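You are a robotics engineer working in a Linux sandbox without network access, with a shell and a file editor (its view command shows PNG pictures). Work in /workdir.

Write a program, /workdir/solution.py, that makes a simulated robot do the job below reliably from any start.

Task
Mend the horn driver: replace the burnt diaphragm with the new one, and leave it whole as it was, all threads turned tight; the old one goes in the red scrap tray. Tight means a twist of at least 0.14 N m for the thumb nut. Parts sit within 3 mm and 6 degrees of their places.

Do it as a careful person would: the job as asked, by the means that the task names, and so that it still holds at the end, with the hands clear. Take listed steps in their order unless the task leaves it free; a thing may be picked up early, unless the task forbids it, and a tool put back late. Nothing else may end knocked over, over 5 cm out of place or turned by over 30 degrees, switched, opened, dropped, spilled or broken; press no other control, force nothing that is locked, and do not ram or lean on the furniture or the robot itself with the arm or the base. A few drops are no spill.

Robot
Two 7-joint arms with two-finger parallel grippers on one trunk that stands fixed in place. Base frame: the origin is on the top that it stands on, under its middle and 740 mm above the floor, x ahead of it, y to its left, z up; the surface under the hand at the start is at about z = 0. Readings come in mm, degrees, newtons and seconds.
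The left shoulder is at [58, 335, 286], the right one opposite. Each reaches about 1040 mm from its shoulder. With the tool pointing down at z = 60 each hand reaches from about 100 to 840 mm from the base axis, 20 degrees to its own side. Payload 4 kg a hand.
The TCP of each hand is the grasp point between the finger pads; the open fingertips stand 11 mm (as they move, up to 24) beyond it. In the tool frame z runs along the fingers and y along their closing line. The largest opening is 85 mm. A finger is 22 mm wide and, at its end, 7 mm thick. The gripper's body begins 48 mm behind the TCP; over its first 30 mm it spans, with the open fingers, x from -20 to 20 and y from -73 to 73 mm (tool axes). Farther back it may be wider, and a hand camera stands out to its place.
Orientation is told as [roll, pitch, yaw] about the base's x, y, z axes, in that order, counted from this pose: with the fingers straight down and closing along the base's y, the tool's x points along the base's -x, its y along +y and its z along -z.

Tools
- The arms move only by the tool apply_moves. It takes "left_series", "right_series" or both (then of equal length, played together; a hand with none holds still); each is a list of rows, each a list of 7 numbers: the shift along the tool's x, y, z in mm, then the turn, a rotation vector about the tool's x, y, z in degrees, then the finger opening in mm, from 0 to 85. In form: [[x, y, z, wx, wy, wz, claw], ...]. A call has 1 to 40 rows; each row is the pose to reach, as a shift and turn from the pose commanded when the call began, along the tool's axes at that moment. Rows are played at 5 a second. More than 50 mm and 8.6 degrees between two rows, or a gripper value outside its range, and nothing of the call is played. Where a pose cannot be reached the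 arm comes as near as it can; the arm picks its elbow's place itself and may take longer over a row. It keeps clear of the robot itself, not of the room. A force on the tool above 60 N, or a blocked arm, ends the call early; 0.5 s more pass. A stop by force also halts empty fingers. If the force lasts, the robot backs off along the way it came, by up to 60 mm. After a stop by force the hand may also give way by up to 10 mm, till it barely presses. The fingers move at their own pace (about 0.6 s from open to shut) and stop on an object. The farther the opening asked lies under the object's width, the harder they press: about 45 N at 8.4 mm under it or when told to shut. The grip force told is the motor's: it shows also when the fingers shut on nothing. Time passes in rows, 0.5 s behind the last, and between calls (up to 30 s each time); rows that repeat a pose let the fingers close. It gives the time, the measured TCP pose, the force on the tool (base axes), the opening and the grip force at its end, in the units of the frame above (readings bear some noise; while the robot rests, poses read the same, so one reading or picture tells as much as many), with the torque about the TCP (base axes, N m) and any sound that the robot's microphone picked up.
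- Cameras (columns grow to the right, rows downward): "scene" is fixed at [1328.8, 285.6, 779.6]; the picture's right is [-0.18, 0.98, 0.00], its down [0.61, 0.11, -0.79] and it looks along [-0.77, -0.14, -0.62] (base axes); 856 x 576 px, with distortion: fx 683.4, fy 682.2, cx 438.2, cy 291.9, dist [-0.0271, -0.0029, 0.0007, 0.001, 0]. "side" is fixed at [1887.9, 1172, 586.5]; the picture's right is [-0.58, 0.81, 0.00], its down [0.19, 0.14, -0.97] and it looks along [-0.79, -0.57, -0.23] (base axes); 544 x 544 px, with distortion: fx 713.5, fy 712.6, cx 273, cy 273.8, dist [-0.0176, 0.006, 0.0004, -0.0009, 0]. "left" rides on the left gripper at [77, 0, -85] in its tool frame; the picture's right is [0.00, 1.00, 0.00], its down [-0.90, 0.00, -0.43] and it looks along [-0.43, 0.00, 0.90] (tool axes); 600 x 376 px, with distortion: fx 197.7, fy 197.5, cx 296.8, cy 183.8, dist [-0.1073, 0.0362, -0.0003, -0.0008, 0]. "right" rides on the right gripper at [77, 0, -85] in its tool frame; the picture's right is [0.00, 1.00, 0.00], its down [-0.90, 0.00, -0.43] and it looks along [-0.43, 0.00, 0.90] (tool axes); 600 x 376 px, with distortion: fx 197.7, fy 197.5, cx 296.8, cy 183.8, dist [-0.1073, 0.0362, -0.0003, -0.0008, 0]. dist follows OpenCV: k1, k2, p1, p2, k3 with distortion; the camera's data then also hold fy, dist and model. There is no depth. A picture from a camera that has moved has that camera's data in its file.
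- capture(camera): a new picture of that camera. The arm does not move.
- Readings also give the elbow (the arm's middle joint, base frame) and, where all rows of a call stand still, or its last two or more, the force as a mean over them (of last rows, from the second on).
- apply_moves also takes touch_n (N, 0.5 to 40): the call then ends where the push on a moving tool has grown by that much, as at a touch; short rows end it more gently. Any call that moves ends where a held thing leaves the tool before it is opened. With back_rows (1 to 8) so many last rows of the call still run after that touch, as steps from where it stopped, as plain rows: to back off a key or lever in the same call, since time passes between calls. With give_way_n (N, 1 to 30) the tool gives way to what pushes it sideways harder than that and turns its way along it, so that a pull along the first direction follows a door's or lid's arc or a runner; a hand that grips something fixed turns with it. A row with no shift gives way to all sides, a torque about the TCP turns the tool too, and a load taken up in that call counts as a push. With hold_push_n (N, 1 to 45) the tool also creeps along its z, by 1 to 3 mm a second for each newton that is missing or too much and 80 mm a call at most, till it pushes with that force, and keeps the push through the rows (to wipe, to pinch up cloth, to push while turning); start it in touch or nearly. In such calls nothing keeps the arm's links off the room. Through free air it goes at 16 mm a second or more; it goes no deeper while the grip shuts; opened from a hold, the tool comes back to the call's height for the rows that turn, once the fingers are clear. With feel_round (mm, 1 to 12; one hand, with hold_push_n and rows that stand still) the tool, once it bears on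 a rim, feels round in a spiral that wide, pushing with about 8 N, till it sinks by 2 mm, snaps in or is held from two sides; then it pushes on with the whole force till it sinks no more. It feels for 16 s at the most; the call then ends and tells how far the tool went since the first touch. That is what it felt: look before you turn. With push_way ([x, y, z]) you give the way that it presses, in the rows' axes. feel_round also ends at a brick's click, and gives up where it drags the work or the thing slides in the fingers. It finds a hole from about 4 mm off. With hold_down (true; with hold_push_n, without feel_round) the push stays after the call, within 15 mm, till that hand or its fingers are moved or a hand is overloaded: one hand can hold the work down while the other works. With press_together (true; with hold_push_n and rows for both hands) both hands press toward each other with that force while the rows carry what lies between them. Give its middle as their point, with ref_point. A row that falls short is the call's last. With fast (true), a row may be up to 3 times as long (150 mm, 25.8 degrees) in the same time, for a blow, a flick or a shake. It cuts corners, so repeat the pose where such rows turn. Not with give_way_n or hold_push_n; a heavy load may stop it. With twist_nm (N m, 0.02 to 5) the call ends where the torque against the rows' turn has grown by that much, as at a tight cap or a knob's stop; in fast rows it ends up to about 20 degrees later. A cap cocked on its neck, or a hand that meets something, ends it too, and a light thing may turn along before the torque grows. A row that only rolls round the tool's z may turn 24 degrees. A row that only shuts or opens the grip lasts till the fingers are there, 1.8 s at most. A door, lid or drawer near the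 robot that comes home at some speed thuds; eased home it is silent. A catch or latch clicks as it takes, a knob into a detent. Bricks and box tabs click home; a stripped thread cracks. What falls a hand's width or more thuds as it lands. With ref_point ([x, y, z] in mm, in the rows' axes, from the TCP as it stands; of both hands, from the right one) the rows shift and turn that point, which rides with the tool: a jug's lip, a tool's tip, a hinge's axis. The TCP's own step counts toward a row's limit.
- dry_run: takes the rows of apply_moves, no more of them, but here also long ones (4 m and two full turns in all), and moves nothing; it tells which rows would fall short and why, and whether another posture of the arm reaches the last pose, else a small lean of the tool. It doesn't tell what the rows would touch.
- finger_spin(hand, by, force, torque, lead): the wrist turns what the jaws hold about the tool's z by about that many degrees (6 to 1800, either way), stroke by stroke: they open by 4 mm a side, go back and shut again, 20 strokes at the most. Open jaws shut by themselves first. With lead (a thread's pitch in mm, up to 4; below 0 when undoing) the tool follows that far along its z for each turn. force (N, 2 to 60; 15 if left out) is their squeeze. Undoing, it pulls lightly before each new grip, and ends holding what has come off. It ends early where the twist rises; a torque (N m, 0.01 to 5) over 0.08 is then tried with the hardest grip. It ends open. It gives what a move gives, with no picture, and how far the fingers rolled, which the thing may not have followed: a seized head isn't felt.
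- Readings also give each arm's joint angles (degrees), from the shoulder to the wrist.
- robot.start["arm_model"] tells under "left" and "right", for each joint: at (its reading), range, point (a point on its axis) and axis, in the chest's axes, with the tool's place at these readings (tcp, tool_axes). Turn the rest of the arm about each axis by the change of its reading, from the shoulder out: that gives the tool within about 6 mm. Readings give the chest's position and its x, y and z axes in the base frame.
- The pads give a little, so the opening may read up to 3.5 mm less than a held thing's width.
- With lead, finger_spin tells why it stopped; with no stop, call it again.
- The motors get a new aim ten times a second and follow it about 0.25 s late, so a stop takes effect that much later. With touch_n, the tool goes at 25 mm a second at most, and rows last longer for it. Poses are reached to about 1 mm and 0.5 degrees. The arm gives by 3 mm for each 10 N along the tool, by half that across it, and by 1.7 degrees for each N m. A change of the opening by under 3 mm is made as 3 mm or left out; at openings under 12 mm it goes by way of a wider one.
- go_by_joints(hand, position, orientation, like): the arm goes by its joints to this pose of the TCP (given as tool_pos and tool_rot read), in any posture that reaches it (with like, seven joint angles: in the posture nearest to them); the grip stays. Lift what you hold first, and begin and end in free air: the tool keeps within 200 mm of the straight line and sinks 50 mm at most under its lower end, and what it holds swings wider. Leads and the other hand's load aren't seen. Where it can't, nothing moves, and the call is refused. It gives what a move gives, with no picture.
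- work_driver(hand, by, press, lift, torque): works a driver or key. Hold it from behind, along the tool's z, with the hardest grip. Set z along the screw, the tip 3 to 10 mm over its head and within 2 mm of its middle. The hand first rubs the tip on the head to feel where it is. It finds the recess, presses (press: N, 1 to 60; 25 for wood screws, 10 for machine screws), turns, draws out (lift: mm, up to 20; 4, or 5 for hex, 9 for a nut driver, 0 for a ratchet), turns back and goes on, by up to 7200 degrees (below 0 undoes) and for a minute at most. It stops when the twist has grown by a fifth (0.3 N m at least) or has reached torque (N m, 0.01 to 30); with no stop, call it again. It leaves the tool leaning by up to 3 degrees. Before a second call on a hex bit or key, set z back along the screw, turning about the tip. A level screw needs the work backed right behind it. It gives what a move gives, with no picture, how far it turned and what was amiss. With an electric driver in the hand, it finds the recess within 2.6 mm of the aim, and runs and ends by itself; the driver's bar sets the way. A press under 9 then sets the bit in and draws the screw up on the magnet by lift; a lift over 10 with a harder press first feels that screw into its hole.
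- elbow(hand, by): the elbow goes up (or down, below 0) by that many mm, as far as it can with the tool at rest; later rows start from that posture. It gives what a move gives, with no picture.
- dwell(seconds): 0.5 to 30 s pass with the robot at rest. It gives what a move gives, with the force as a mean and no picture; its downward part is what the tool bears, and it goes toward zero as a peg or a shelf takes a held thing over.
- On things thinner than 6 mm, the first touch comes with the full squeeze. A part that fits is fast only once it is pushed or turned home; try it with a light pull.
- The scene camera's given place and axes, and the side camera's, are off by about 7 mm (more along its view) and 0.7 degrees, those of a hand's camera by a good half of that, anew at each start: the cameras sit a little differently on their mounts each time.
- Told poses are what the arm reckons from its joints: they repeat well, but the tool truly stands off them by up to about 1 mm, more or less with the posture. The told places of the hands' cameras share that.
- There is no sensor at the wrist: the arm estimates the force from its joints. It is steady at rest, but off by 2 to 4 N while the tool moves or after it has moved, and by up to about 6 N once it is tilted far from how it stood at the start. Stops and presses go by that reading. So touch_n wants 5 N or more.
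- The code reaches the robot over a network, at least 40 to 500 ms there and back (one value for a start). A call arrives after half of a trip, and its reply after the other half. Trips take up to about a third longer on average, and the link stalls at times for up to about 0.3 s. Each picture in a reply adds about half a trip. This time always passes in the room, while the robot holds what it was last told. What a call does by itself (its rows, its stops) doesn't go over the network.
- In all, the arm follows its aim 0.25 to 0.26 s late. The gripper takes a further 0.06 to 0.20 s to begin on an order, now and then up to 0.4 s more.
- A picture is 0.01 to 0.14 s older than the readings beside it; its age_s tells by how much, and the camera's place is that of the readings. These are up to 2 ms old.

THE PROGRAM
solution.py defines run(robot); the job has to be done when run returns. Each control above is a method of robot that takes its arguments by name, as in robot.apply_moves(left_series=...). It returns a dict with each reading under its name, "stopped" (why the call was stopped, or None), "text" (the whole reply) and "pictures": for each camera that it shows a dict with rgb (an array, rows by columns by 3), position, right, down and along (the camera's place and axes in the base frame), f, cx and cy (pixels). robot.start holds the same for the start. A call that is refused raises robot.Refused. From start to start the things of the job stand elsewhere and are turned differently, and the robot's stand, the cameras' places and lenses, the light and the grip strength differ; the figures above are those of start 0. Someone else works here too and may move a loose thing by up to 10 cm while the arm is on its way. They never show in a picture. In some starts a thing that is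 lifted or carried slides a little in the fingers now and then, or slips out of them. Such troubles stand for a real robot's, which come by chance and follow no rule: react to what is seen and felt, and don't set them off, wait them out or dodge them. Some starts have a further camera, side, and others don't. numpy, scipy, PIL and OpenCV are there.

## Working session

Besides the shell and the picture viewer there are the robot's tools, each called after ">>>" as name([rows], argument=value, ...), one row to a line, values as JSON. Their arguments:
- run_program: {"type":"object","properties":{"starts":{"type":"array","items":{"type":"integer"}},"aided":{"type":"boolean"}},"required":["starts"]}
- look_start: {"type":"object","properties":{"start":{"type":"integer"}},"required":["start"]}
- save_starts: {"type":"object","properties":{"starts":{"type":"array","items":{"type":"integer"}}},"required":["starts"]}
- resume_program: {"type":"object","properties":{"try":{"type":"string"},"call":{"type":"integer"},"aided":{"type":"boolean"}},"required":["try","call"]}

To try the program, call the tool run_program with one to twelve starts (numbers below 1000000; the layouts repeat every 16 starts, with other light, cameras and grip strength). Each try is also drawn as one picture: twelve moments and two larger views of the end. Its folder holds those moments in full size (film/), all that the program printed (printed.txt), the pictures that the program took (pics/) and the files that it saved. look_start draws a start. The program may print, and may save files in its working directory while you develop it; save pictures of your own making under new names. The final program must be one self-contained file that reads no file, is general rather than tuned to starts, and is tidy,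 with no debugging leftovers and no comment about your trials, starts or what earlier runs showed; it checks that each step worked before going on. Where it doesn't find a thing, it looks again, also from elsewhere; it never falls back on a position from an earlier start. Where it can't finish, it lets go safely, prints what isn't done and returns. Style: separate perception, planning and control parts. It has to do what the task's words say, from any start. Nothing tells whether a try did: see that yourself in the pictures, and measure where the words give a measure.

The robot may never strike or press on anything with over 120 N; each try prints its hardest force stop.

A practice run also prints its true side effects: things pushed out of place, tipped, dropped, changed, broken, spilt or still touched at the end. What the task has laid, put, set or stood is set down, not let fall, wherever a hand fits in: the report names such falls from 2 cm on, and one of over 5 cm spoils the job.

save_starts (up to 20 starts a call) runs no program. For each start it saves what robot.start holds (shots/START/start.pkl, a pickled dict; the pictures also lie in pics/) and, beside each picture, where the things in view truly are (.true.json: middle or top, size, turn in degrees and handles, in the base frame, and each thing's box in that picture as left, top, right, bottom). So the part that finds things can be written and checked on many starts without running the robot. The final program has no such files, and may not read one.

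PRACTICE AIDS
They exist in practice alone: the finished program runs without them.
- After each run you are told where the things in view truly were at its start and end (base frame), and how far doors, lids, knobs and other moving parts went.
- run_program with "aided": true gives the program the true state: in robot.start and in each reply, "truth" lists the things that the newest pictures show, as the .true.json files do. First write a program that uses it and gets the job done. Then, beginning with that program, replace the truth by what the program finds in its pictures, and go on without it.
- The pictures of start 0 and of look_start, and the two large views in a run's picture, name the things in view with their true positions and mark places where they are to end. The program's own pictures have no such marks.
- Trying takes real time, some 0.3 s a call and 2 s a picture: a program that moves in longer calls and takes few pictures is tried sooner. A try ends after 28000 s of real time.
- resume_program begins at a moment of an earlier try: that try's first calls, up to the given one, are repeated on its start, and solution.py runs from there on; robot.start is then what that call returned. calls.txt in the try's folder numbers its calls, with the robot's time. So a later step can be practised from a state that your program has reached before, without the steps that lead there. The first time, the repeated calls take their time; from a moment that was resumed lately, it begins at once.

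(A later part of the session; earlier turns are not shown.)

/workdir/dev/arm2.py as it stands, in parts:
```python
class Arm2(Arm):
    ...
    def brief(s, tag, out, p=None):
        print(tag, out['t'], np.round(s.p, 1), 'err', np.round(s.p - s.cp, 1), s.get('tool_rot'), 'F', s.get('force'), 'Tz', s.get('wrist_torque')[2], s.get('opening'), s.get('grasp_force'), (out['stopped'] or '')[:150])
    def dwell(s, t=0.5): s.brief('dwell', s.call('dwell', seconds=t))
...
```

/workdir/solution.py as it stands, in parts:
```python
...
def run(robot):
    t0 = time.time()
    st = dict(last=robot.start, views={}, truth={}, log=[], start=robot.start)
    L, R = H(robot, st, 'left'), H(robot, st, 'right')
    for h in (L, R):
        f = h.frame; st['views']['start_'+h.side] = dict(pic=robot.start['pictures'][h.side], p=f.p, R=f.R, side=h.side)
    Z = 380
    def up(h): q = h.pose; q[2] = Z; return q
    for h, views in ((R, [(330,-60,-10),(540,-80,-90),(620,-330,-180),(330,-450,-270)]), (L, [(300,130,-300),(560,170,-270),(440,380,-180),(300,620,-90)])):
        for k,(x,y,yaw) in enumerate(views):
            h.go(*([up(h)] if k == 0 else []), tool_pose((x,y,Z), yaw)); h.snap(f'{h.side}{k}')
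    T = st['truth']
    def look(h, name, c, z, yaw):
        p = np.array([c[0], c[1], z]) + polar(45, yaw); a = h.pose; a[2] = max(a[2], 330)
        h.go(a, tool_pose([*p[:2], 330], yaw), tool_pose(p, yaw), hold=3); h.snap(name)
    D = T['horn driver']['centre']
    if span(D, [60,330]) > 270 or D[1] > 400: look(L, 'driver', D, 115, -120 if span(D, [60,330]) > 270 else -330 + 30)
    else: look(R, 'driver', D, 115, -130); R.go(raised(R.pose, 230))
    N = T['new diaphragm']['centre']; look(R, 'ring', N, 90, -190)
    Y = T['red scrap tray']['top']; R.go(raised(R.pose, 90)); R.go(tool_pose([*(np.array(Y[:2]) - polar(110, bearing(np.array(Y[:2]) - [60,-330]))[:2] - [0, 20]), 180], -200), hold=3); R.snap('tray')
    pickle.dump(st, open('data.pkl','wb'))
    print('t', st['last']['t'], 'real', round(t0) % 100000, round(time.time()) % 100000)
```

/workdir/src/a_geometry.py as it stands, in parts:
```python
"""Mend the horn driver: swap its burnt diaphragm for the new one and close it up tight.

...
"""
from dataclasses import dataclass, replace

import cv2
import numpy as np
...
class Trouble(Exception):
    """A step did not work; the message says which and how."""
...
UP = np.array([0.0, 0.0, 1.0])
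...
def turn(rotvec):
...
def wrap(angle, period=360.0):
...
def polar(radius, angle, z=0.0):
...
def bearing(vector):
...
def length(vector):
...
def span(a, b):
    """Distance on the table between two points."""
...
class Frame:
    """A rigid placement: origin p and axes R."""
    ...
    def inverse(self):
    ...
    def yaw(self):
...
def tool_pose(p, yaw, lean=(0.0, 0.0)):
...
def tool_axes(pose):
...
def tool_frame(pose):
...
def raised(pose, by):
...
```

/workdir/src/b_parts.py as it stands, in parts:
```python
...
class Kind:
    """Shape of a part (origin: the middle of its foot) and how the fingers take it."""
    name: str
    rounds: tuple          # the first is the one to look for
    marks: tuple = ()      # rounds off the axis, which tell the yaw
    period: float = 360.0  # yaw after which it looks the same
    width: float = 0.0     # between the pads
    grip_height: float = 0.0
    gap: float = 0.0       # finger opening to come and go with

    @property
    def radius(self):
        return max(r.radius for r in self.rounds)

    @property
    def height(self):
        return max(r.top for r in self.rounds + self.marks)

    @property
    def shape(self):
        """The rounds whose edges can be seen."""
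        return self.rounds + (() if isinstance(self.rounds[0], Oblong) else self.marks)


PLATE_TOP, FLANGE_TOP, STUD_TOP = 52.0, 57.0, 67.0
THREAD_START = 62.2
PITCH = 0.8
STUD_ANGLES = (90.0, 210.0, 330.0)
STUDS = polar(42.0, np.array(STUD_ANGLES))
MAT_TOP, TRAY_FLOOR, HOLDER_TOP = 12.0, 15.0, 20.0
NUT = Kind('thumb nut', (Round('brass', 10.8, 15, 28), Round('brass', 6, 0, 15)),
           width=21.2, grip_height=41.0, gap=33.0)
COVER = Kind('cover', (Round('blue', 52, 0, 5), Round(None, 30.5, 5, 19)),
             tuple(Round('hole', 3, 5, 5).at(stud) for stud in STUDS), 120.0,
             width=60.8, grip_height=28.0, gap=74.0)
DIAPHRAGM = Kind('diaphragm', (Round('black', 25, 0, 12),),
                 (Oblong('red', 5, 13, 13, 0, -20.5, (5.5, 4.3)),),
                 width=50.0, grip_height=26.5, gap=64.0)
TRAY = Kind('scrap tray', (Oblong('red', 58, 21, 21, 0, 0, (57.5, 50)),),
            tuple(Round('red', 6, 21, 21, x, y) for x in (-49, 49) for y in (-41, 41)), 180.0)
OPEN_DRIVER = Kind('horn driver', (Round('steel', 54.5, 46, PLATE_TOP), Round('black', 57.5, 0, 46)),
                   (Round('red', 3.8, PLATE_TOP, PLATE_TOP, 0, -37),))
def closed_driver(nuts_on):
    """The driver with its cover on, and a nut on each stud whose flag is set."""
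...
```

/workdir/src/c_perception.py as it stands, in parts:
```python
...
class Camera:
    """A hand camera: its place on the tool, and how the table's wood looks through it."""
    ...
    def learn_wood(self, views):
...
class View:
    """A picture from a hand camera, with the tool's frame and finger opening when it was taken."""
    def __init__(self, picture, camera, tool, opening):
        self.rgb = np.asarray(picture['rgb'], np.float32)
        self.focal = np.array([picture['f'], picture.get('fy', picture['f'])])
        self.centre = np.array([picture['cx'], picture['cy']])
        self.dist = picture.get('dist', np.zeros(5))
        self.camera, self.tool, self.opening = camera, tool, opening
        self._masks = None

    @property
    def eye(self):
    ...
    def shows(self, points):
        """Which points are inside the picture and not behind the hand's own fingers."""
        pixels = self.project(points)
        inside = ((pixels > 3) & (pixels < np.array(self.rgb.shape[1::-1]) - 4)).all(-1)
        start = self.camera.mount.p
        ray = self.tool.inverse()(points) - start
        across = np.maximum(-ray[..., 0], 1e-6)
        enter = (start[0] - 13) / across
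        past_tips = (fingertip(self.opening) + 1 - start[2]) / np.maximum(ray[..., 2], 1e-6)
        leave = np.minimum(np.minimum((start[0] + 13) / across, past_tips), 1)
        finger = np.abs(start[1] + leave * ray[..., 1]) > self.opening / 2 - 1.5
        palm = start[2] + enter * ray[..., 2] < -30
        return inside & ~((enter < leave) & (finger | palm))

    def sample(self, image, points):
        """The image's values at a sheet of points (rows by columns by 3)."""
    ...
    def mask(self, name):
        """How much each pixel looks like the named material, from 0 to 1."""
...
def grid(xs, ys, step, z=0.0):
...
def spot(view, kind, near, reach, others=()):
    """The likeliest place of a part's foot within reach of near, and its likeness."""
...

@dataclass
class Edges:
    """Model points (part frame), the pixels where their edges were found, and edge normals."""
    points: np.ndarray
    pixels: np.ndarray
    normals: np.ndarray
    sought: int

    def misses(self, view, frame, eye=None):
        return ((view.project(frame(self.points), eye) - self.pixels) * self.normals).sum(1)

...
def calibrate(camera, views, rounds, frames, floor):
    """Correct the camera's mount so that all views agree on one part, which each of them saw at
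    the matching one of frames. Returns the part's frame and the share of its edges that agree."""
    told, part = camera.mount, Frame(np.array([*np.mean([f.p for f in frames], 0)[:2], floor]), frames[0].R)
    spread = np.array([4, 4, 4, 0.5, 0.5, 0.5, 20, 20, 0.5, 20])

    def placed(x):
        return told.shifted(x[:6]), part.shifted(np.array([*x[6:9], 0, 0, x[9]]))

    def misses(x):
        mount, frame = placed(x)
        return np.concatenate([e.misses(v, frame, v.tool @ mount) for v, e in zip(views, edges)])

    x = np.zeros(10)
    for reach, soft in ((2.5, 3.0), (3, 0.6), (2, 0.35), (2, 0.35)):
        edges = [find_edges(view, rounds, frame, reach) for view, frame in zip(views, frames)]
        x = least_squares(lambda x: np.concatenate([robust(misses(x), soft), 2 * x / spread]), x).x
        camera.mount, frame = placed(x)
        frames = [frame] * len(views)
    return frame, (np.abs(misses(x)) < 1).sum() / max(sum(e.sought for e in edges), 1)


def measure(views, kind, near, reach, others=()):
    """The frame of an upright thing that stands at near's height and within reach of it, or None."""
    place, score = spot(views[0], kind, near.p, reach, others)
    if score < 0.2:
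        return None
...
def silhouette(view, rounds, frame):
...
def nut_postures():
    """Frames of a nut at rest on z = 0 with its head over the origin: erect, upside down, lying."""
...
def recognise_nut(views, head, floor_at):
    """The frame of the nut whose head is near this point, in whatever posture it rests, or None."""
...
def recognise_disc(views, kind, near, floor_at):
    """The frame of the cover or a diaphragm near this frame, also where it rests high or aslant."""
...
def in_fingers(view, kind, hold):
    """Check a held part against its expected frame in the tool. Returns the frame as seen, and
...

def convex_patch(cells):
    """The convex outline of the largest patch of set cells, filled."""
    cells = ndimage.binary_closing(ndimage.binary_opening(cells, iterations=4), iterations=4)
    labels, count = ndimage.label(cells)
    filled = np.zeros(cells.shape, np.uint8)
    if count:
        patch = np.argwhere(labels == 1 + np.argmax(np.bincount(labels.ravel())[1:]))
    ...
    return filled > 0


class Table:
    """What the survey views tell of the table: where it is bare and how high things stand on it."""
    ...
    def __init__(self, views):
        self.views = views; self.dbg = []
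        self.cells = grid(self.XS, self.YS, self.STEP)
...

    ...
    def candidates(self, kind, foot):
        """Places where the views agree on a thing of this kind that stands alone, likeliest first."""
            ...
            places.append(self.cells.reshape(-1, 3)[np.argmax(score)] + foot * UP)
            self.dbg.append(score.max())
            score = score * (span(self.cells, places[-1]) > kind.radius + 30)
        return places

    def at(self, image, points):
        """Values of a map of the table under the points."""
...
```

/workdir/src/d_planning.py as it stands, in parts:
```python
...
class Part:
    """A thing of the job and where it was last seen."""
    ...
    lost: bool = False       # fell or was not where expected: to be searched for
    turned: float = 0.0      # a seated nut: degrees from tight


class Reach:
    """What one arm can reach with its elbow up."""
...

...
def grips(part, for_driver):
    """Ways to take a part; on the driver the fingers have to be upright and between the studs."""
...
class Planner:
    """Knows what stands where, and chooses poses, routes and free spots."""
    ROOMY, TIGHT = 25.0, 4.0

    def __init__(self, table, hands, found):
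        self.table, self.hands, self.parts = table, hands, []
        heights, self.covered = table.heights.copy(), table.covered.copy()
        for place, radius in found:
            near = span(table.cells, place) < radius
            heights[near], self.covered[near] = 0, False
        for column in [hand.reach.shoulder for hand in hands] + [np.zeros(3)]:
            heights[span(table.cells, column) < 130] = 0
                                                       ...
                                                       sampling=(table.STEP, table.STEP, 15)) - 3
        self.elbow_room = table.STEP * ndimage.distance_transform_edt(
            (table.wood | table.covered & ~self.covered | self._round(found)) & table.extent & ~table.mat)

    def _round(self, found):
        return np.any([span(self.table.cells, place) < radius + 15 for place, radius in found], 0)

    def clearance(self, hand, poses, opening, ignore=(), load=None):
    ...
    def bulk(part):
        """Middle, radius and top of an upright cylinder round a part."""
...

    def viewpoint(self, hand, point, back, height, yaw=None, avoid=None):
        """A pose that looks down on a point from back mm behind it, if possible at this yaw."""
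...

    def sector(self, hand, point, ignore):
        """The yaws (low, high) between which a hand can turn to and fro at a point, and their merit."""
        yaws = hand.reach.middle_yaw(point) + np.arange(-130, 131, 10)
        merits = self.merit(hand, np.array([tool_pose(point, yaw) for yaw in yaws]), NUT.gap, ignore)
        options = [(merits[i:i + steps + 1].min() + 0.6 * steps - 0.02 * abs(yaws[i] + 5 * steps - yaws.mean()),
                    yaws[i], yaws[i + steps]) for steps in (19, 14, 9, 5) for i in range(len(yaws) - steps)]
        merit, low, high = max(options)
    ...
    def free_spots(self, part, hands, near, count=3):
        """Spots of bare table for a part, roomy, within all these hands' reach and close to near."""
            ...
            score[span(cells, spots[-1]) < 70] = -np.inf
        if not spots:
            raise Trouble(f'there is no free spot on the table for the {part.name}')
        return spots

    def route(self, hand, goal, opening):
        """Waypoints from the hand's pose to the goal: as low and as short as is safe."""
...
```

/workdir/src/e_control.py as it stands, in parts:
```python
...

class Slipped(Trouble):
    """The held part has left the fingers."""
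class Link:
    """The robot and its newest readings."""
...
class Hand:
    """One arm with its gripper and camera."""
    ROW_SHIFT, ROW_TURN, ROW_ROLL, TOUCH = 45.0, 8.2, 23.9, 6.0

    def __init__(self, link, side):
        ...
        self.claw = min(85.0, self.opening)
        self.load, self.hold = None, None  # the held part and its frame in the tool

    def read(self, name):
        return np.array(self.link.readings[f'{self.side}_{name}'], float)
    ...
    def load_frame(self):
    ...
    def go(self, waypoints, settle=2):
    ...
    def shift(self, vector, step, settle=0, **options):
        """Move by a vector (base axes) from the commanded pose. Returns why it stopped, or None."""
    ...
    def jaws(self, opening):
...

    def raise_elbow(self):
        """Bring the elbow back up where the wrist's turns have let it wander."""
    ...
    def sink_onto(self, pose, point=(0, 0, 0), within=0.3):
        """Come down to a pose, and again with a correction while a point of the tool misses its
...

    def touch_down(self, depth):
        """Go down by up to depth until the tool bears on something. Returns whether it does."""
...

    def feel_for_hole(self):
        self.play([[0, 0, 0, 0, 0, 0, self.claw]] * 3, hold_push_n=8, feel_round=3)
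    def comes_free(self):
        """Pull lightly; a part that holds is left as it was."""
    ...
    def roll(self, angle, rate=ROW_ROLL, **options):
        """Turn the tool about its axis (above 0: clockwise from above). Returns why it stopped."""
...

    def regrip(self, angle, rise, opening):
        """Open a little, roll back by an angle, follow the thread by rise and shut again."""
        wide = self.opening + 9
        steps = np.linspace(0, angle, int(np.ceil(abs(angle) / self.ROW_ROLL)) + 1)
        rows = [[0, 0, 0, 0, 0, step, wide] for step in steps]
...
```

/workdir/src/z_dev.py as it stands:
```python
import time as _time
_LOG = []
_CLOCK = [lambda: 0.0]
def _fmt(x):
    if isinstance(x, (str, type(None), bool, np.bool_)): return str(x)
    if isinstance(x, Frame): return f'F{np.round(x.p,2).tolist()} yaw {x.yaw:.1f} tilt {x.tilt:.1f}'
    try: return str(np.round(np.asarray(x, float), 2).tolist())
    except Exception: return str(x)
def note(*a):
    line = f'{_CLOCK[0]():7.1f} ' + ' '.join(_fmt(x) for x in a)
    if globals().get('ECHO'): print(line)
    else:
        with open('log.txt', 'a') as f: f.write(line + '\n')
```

View /tmp/a.png

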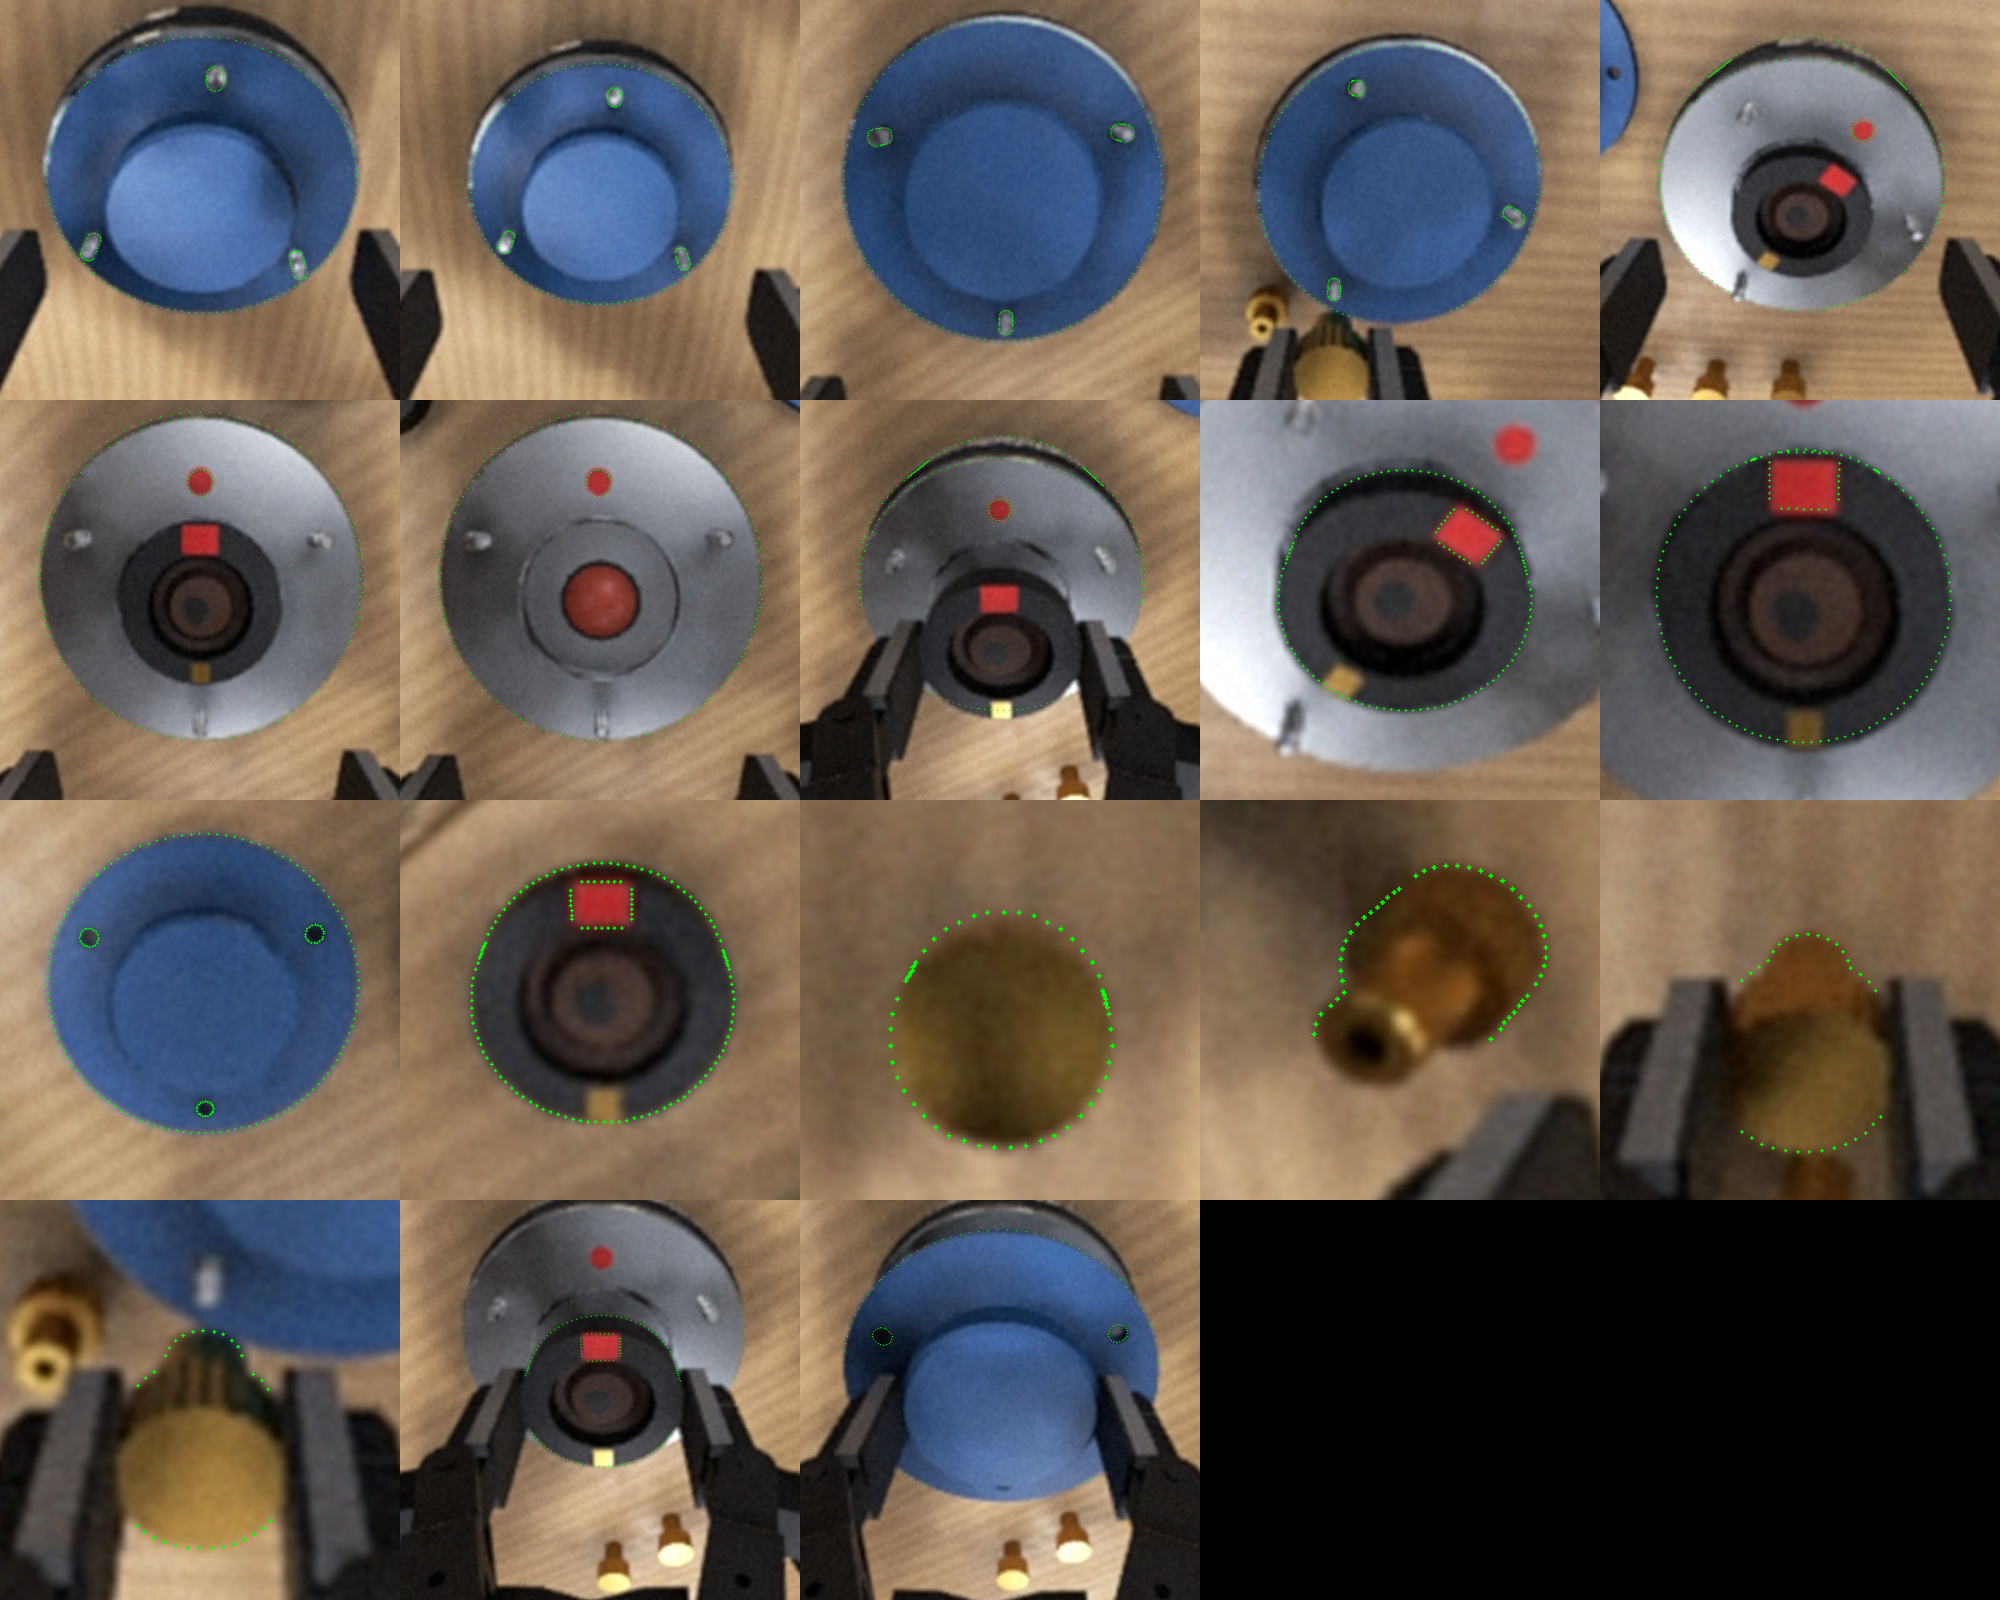

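```bash
cd /workdir; python3 - <<'EOF'
p='src/b_parts.py'; s=open(p).read()
s=s.replace('''    gap: float = 0.0       # finger opening to come and go with
''','''    gap: float = 0.0       # finger opening to come and go with
    entry: float = 0.0     # how far it sinks onto the driver from the first contact
''')
s=s.replace("width=21.2, grip_height=41.0, gap=33.0)","width=21.2, grip_height=41.0, gap=33.0, entry=STUD_TOP - THREAD_START)")
s=s.replace("width=60.8, grip_height=28.0, gap=74.0)","width=60.8, grip_height=28.0, gap=74.0, entry=STUD_TOP - PLATE_TOP)")
s=s.replace("width=50.0, grip_height=26.5, gap=64.0)","width=50.0, grip_height=26.5, gap=62.0, entry=4.0)")
s=s.replace('''STUD_ANGLES = (90.0, 210.0, 330.0)
STUDS = polar(42.0, np.array(STUD_ANGLES))''','''THREAD_TURN = 360 * (THREAD_START - FLANGE_TOP) / PITCH
STUDS = polar(42.0, np.array([90.0, 210.0, 330.0]))''')
open(p,'w').write(s)

p='src/c_perception.py'; s=open(p).read()
s=s.replace('''        self._masks = None

    @property''','''        self.hidden = np.zeros(self.rgb.shape[:2], bool)
        self._masks = None

    def past(self, rounds, frame):
        """The same view without the pixels that a thing in front covers."""
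        other = copy(self)
        other.hidden = ndimage.binary_dilation(silhouette(self, rounds, frame), iterations=5)
        return other

    @property''')
s=s.replace('''        inside = ((pixels > 3) & (pixels < np.array(self.rgb.shape[1::-1]) - 4)).all(-1)
''','''        clipped = np.clip(pixels, 3, np.array(self.rgb.shape[1::-1]) - 4)
        inside = (clipped == pixels).all(-1) & ~self.hidden[np.int32(clipped[..., 1]), np.int32(clipped[..., 0])]
''')
s=s.replace('''    the matching one of frames. Returns the part's frame and the share of its edges that agree."""
    told, part''','''    the matching one of frames. Returns the part's frame, or None if the views don't agree."""
    told, part''')
s=s.replace('''        frames = [frame] * len(views)
    return frame, (np.abs(misses(x)) < 1).sum() / max(sum(e.sought for e in edges), 1)
''','''        frames = [frame] * len(views)
    support = [(np.abs(e.misses(v, frame)) < 1).sum() / max(e.sought, 1) for v, e in zip(views, edges)]
    note('calibrate', x, support)
    camera.calibrated = min(support) > 0.4
    if not camera.calibrated:
        camera.mount = told
    return frame if camera.calibrated else None
''')
s=s.replace("self.views = views; self.dbg = []","self.views = views")
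s=s.replace("            self.dbg.append(score.max())\n","")
s=s.replace('''def convex_patch(cells):''','''def is_burnt(view, frame):
    """A sound diaphragm's dome shines; a burnt one is hardly brighter than its black ring."""
    def shine(radii):
        points = frame(polar(radii[:, None], np.arange(0, 360, 10), DIAPHRAGM.rounds[0].top))
        return view.sample(view.rgb[..., 2], points) + 6

    dome, ring = np.percentile(shine(np.arange(2, 15)), 85), np.median(shine(np.arange(18, 24)))
    note('shine', dome, ring)
    return dome < 2.2 * ring


def shows_nut(view, frame):
    points = frame(polar(np.array([[2], [5], [8]]), np.arange(0, 360, 30), NUT.height))
    return view.sample(np.maximum(view.mask('brass'), np.float32(view.rgb[..., 1] > 240)), points).mean() > 0.4


def is_bare(view, place, radius):
    """Whether nothing but wood is to be seen round a place on the table."""
    sheet = place + grid((-radius, radius), (-radius, radius), 2)
    other = (view.sample(view.mask('wood'), sheet) < 0.5) & view.shows(sheet) & (span(sheet, place) < radius)
    note('bare', place, ndimage.binary_opening(other, iterations=2).sum())
    return ndimage.binary_opening(other, iterations=2).sum() < 30


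def convex_patch(cells):''')
open(p,'w').write(s)
p='src/a_geometry.py'; s=open(p).read()
s=s.replace("from dataclasses import","from copy import copy\nfrom dataclasses import"); open(p,'w').write(s)

p='src/d_planning.py'; s=open(p).read()
a=s.index('    def viewpoint(self'); b=s.index('    def sector(self')
s=s[:a]+'''    def viewpoint(self, hand, point, back, height, yaw):
        """A pose that looks down on a point from back mm behind it, if possible at this yaw."""
        inward = polar(1, bearing(hand.reach.shoulder - point))
        poses, costs = [], []
        for turned in np.append(hand.reach.middle_yaw(point) + np.arange(-150, 151, 15), yaw):
            sideways = polar(1, turned + 90) * np.sign(polar(1, turned + 90) @ inward + 1e-9)
            for higher, farther, aside in product((0, 25, 60, 120, 200), (0, 35), (0, 40, 80, -40)):
                place = point + polar(back + farther, turned) + aside * sideways
                poses.append(tool_pose([*place[:2], height + higher], turned))
                costs.append(0.25 * abs(turned - yaw) + 0.2 * higher + 0.25 * farther + 0.2 * abs(aside))
        pose, merit = self.best(hand, poses, hand.claw, load=hand.load, cost=np.array(costs))
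        if not np.isfinite(merit):
            raise Trouble(f'the {hand.side} hand has no place to look at {np.round(point)} from')
        return pose

    def beneath(self, part, *places):
        """The part, and the things that it sits on or in at these places."""
        return [part] + [other for other in self.parts if other.kind is not NUT and any(
            span(place, other.frame.p) < other.kind.radius + 5 for place in places)]

    def put_pose(self, hand, targets):
        """The best tool pose that has the hand's load at one of the target frames; None if none."""
        part = hand.load
        poses = [hand.reach.pose(target @ hand.hold.inverse()) for target in targets]
        pose, merit = self.best(hand, poses, part.kind.gap, self.beneath(part, targets[0].p))
        return pose if np.isfinite(merit) else None

    def transfer(self, part, hand, ways, targets):
        """The best pose for a hand to take a part in so that it can put it at one of the targets,
        and the merit of that."""
        picks = np.array([hand.reach.pose(part.frame @ way) for way in ways])
        merits = (self.merit(hand, picks, part.kind.gap, self.beneath(part, part.frame.p))
                  - 0.02 * np.abs(picks[:, 3] - hand.pose[3]))
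        best, total = None, -np.inf
        for k in np.argsort(-merits):
            if merits[k] + self.FINE <= total + 1 or merits[k] == -np.inf:
                break
            puts = np.array([hand.reach.pose(target @ ways[k]) for target in targets])
            merit = (self.merit(hand, puts, part.kind.gap, self.beneath(part, targets[0].p))
                     - 0.01 * np.abs(puts[:, 3] - picks[k, 3])).max()
            if merits[k] + merit > total:
                best, total = picks[k], merits[k] + merit
        return best, total

    def stopovers(self, part, hands, near):
        """Sets of frames to put a part down at: erect, or for a nut that can't be erected at once, lying."""
        spots = self.free_spots(part, hands, near)
        postures = [Frame.upright([0, 0, 0])] + nut_postures()[2:3] * (part.kind is NUT)
        return [[Frame.upright(place, yaw) @ posture for place in spots for yaw in range(0, 360, 30)]
                for posture in postures]

    def next_move(self, part, goal, busy, fussy):
        """Who takes a part in which pose, and the stopovers to put it down at where it can't go
        straight to its goal. If fussy, a stopover is also preferred to a cramped direct move."""
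        options = []
        for hand in self.hands:
            bonus = 10 * (hand is busy)
            if goal.targets and (part.kind is not NUT or (part.frame.tilt < 45 and hand is goal.hand)):
                pose, merit = self.transfer(part, hand, grips(part, goal.on_driver or part.seated), goal.targets)
                options.append((merit + bonus + (22 if fussy else 1000), hand, pose, None))
        for hand in self.hands:
            if max([-np.inf] + [option[0] for option in options]) < 2 * self.FINE + 10:
                for rank, stops in enumerate(self.stopovers(part, {hand, goal.hand}, goal.near)):
                    pose, merit = self.transfer(part, hand, grips(part, part.seated), stops) if stops else (None, -np.inf)
                    options.append((merit + 10 * (hand is goal.hand) - 200 * rank, hand, pose, stops))
        merit, hand, pose, stops = max(options, key=lambda option: option[0])
        note('move', part.name, [(o[1].side, round(o[0], 1), o[3] is None) for o in options], pose)
        if not np.isfinite(merit):
            raise Trouble(f'no hand can take the {part.name} and put it where it belongs')
        return hand, pose, stops

'''+s[b:]
s=s.replace("ROOMY, TIGHT = 25.0, 4.0","ROOMY, TIGHT, FINE = 25.0, 4.0, 35.5")
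s=s.replace('''        if not spots:
            raise Trouble(f'there is no free spot on the table for the {part.name}')
''','')
s=s.replace('''class Reach:''','''@dataclass
class Goal:
    """Where a part is to go: the frames that will do (none: any free spot near), and who works there."""
    hand: 'Hand'
    near: np.ndarray
    targets: tuple = ()
    on_driver: bool = False


class Reach:''')
s=s.replace('''        self.elbow_room = table.STEP * ndimage.distance_transform_edt(
            (table.wood | table.covered & ~self.covered | self._round(found)) & table.extent & ~table.mat)

    def _round(self, found):
        return np.any([span(self.table.cells, place) < radius + 15 for place, radius in found], 0)
''','''        bare = (table.wood | ndimage.binary_dilation(known, iterations=3)) & table.extent & ~table.mat
        self.elbow_room = table.STEP * ndimage.distance_transform_edt(bare & (heights == 0))

    def block(self, place, radius):
        """Keep free spots away from a place that turned out to be taken."""
        self.elbow_room = np.minimum(self.elbow_room, span(self.table.cells, place) - radius)
''')
s=s.replace('''        heights, self.covered = table.heights.copy(), table.covered.copy()
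        for place, radius in found:
            near = span(table.cells, place) < radius
            heights[near], self.covered[near] = 0, False
''','''        known = np.any([span(table.cells, place) < radius for place, radius in found], 0)
        heights = np.where(known, 0, table.heights)
''')
s=s.replace("    def sector(self, hand, point, ignore):","    def sector(self, hand, nut):")
s=s.replace('''        """The yaws (low, high) between which a hand can turn to and fro at a point, and their merit."""
''','''        """The yaws (low, high) between which a hand can turn a nut on its stud, and their merit."""
        point = (self.parts[0].frame @ nut.seat)(NUT.grip_height * UP)
        ignore = self.beneath(nut, point)
''')
s=s.replace("range(len(yaws) - steps)]","range(len(yaws) - steps)]")
open(p,'w').write(s)
p='src/a_geometry.py'; s=open(p).read()
s=s.replace("from dataclasses import dataclass, replace\n","from dataclasses import dataclass, replace\nfrom itertools import product\n"); open(p,'w').write(s)
EOF
cat > src/f_job.py <<'EOF'


class Arms:
    """Both hands, moved one at a time along planned routes."""
    SURVEY_HEIGHT = 380.0
    SURVEY = {'right': ((330, -60, -10), (540, -80, -90), (620, -330, -270), (350, -420, -180)),
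              'left': ((300, 620, -90), (440, 380, -180), (560, 170, -270), (300, 130, -300))}

    def __init__(self, robot):
        link = Link(robot)
        self.hands = [Hand(link, 'right'), Hand(link, 'left')]
        self.planner, self.busy = None, None

    def survey_poses(self, hand):
        return [tool_pose((x, y, self.SURVEY_HEIGHT), yaw) for x, y, yaw in self.SURVEY[hand.side]]

    def holder(self, part):
        return next((hand for hand in self.hands if hand.load is part), None)

    def move(self, hand, pose):
        for other in self.hands:
            if other is not hand:
                self.park(other)
        self.busy = hand
        hand.go(self.planner.route(hand, pose, hand.claw))

    def park(self, hand):
        place = [*(hand.reach.shoulder + polar(400, 60 * hand.sign))[:2], self.SURVEY_HEIGHT]
        if span(hand.pose, place) > 30:
            hand.go(self.planner.route(hand, tool_pose(place, hand.reach.middle_yaw(place)), hand.claw))
            hand.raise_elbow()

    def withdraw(self):
        """Get the busy hand off whatever it was at; it keeps its load only if that comes along."""
        hand = self.busy
        if hand is None or hand.pose[2] > 150:
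            return
        if hand.load and hand.shift(HOVER * UP, 5, touch_n=12):
            hand.load.frame, hand.load = hand.load_frame, None
        if not hand.load:
            hand.jaws(max(hand.claw, hand.opening + 9))
            hand.shift(HOVER * UP, 10, settle=1)


# ======================================================================================
# The job: looking
# ======================================================================================

HOVER = 30.0


class Sight:
    """Takes the cameras where they are needed and keeps the parts' frames up to date."""

    def __init__(self, arms):
        self.arms = arms
        self.table = self._survey()
        places = {}
        for kind, foot in ((closed_driver([True] * 3), 0.0), (DIAPHRAGM, HOLDER_TOP), (TRAY, TRAY_FLOOR)):
            places[kind.name] = self.table.candidates(kind, foot)
            if not places[kind.name]:
                raise Trouble(f'the {kind.name} is not to be seen')
        self.driver = Part('horn driver', OPEN_DRIVER, Frame.upright(places['horn driver'][0]))
        self.tray = Part('scrap tray', TRAY, Frame.upright(places[TRAY.name][0]))
        self.new = Part('new diaphragm', DIAPHRAGM, Frame.upright(places[DIAPHRAGM.name][0]))
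        self.old = Part('burnt diaphragm', DIAPHRAGM, None, seated=True)
        self.cover = Part('cover', COVER, None, Frame.upright(PLATE_TOP * UP), True)
        self.nuts = [Part(f'thumb nut {k + 1}', NUT, None, Frame.upright(stud + FLANGE_TOP * UP), True)
                     for k, stud in enumerate(STUDS)]
        self.parts = [self.driver, self.tray, self.new, self.old, self.cover, *self.nuts]
        self.false_leads = []
        self._place_driver(self.driver.frame, 0)
        found = [(part.frame.p, part.kind.radius + 35) for part in (self.driver, self.tray, self.new)]
        self.planner = arms.planner = Planner(self.table, arms.hands, self.parts, found)
        note('survey', *[_ for part in self.parts[:3] for _ in (part.name, part.frame.p)])

    def _survey(self):
        """Look over the whole table from high up, with one hand after the other."""
        views = []
        for hand in self.arms.hands:
            own = [hand.view()]
            hand.go([raised(hand.pose, self.arms.SURVEY_HEIGHT - hand.pose[2])], settle=0)
            for pose in self.arms.survey_poses(hand):
                hand.go([pose])
                own.append(hand.view())
            hand.camera.learn_wood(own)
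            views += own
        return Table(views)

    def _place_driver(self, frame, key=None):
        """Note the driver's frame and, if given, the key: the yaw of its red dot in that frame."""
        self.driver.frame = frame
        if key is not None:
            self.old.seat = self.new.seat = Frame.upright(PLATE_TOP * UP, key)
        for part in self.parts:
            if part.seated:
                risen = PITCH * min(part.turned, THREAD_TURN) / 360
                part.frame = frame @ part.seat @ Frame.upright(risen * UP)

    def floor_at(self, point):
        """The height of what a loose thing rests on at this place; None where that is not known."""
        if span(point, self.driver.frame.p) < OPEN_DRIVER.radius + 5 or self.table.at(self.table.heights, point) > 0:
            return None
        return None if self.table.at(self.table.mat, point) else 0.0

    def look(self, hand, point, back, height, yaw):
        """A view of a point, past the hand's load; the load's place in the fingers is checked too."""
        self.arms.move(hand, self.planner.viewpoint(hand, point, back, height, yaw))
        view = hand.view()
        if not hand.load:
            return view
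        hand.hold, hand.firm = in_fingers(view, hand.load.kind, hand.hold)
        return view.past(hand.load.kind.rounds, hand.load_frame)

    def calibrate(self, hand, part, kind):
        """Find the camera's true place on the hand by looking at one thing from several sides."""
        floor, middle_yaw = part.frame.p[2], hand.reach.middle_yaw(part.frame.p)
        side = 1 if hand.pose[3] > middle_yaw else -1
        views, frames = [], []
        for back, above, turned in ((45, 130, 100), (45, 35, 100), (45, 35, 0), (45, 35, -100), (0, 35, -100)):
            view = self.look(hand, part.frame.p, back, floor + max(kind.height, 30) + above, middle_yaw + side * turned)
            frame = measure([view], kind, part.frame, 25 if views else 130, self._twins(part))
            if frame is None:
                part.lost = not views and part is not self.driver
                raise Trouble(f'the {part.name} is not where it was')
            part.frame = Frame.upright([*frame.p[:2], floor], frame.yaw)
            views.append(view)
            frames.append(frame)
        frame = calibrate(hand.camera, views, kind.shape, frames, floor)
        if frame is None:
            raise Trouble(f'the views of the {part.name} do not agree')
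        part.frame = Frame.upright([*frame.p[:2], floor], frame.yaw)

    def see_driver(self, hand, yaw):
        """Measure the driver from close by. Returns the view."""
        kind = closed_driver([nut.seated for nut in self.nuts]) if self.cover.seated else OPEN_DRIVER
        before = self.driver.frame
        if not hand.camera.calibrated:
            self.calibrate(hand, self.driver, kind)
            self._note_driver(self.driver.frame, before)
        load = hand.load.kind if hand.load else None
        back, height = {None: (45, 120), NUT: (45, 138), DIAPHRAGM: (60, 120), COVER: (95, 150)}[load]
        misses = 0
        for _ in range(5):
            before = self.driver.frame
            view = self.look(hand, before.p, back, height + 60 * misses, yaw + 40 * misses)
            frame = measure([view], kind, before, 20) or measure([view], kind, before, 130)
            if frame is not None:
                self._note_driver(frame, before)
                if misses == 0 and span(frame.p, before.p) < 20:
                    return view
            misses = misses + 1 if frame is None else 0
        raise Trouble('the horn driver cannot be made out')

    def _note_driver(self, frame, before):
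        """Keep the studs' numbers: the closed driver looks the same after a third of a turn."""
        key = 120 * np.round(wrap(frame.yaw - before.yaw) / 120)
        self._place_driver(frame @ Frame.upright([0, 0, 0], -key), None if self.cover.seated else key)

    def see_tray(self, hand, yaw):
        """Measure the tray. Returns the view."""
        for higher in (0, 0, 60, 120):
            before = self.tray.frame
            view = self.look(hand, before.p, 70, 135 + higher, yaw)
            frame = measure([view], TRAY, before, 130)
            if frame is not None:
                self.tray.frame = Frame.upright([*frame.p[:2], before.p[2]], frame.yaw)
                if span(frame.p, before.p) < 30:
                    return view
        raise Trouble('the scrap tray cannot be made out')

    def _twins(self, part):
        """Places of the other things that look like this one."""
        return [self.planner.bulk(other)[0] for other in self.parts
                if other.kind is part.kind and other is not part and not other.lost]

    def _spot(self, view, part, reach, others=()):
        """Move a part's frame to where it shows within reach. Returns how far, or None if it doesn't."""
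        centre = self.planner.bulk(part)[0]
        near = np.array([*centre[:2], 0 if part.lost else part.frame.p[2] * (part.frame.tilt < 45)])
        place, score = spot(view, part.kind, near, reach, [*self._twins(part), *others])
        note('spot', part.name, place, score)
        if score < 0.25:
            return None
        part.frame = Frame.upright(place, part.frame.yaw) if part.lost else Frame(part.frame.p + place - near, part.frame.R)
        return span(place, near)

    def locate(self, hand, part, yaw):
        """Measure a part just before it is taken. Returns False if it has to be looked at anew."""
        if part.seated:
            self.see_driver(hand, yaw)
            return True
        if not hand.camera.calibrated:
            self.calibrate(hand, part, part.kind)
        centre, _, top = self.planner.bulk(part)
        views = [self.look(hand, centre, 50, top + 75, yaw)]
        moved = self._spot(views[0], part, 15)
        if moved is None or moved > 12:
            moved = self._spot(views[0], part, 130)
        if moved is not None and moved > 30:
            return False
        frame = None
        if moved is not None:
            centre = self.planner.bulk(part)[0]
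            views.append(self.look(hand, centre, 0, top + 48, yaw))
            if part.kind is NUT:
                frame = recognise_nut(views, np.array([*centre[:2], top - 6]), self.floor_at)
            else:
                frame = recognise_disc(views, part.kind, part.frame, self.floor_at)
        if frame is None or (part.kind is DIAPHRAGM and is_burnt(views[0], frame) != (part is self.old)):
            self.false_leads += [part.frame.p] * (moved is not None and part.found_anew)
            part.lost = True
            raise Trouble(f'the {part.name} is not where it was')
        part.frame, part.found_anew = frame, False
        return True

    def search(self, part):
        """Look for a lost part: first round its last place, then over the whole table."""
        last = np.array([*part.frame.p[:2], 0])
        hands = sorted(self.arms.hands, key=lambda hand: abs(span(last, hand.reach.shoulder) - 450))
        looks = [(hands[0], self.planner.viewpoint(hands[0], last, 60, height, hands[0].reach.middle_yaw(last) + turned), reach)
                 for height, turned, reach in ((200, 0, 160), (260, 90, 260), (260, -90, 260))]
        looks += [(hand, pose, 700) for hand in hands for pose in self.arms.survey_poses(hand)]
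        for hand, pose, reach in looks:
            hand.claw = 85.0
            self.arms.move(hand, pose)
            if self._spot(hand.view(), part, reach, self.false_leads) is not None:
                part.lost, part.found_anew = False, True
                return
        self.false_leads = []
        raise Trouble(f'the {part.name} is nowhere to be seen')


# ======================================================================================
# The job: handling
# ======================================================================================

class Handling:
    """Takes, carries, sets down, fits and screws the parts."""
    TIGHT_TWIST = 0.2

    def __init__(self, arms, sight):
        self.arms, self.sight, self.planner = arms, sight, sight.planner

    def grasp(self, hand, part, pose):
        """Come down over a part and shut the fingers on it."""
        hand.claw = part.kind.gap
        self.arms.move(hand, raised(pose, HOVER))
        if not hand.sink_onto(pose):
            raise Trouble(f'the fingers met something on their way down to the {part.name}')
        hand.squeeze(part.kind)
        if not hand.feels(part.kind):
            hand.jaws(part.kind.gap)
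            raise Trouble(f'the fingers missed the {part.name}')

    def lift(self, hand, part):
        """Lift the part that the fingers are shut on."""
        part.seated = False
        hand.take_on(part)
        if hand.shift(HOVER * UP, 8, settle=1, touch_n=15):
            raise Trouble(f'the {part.name} is caught')

    def fetch(self, part, goal):
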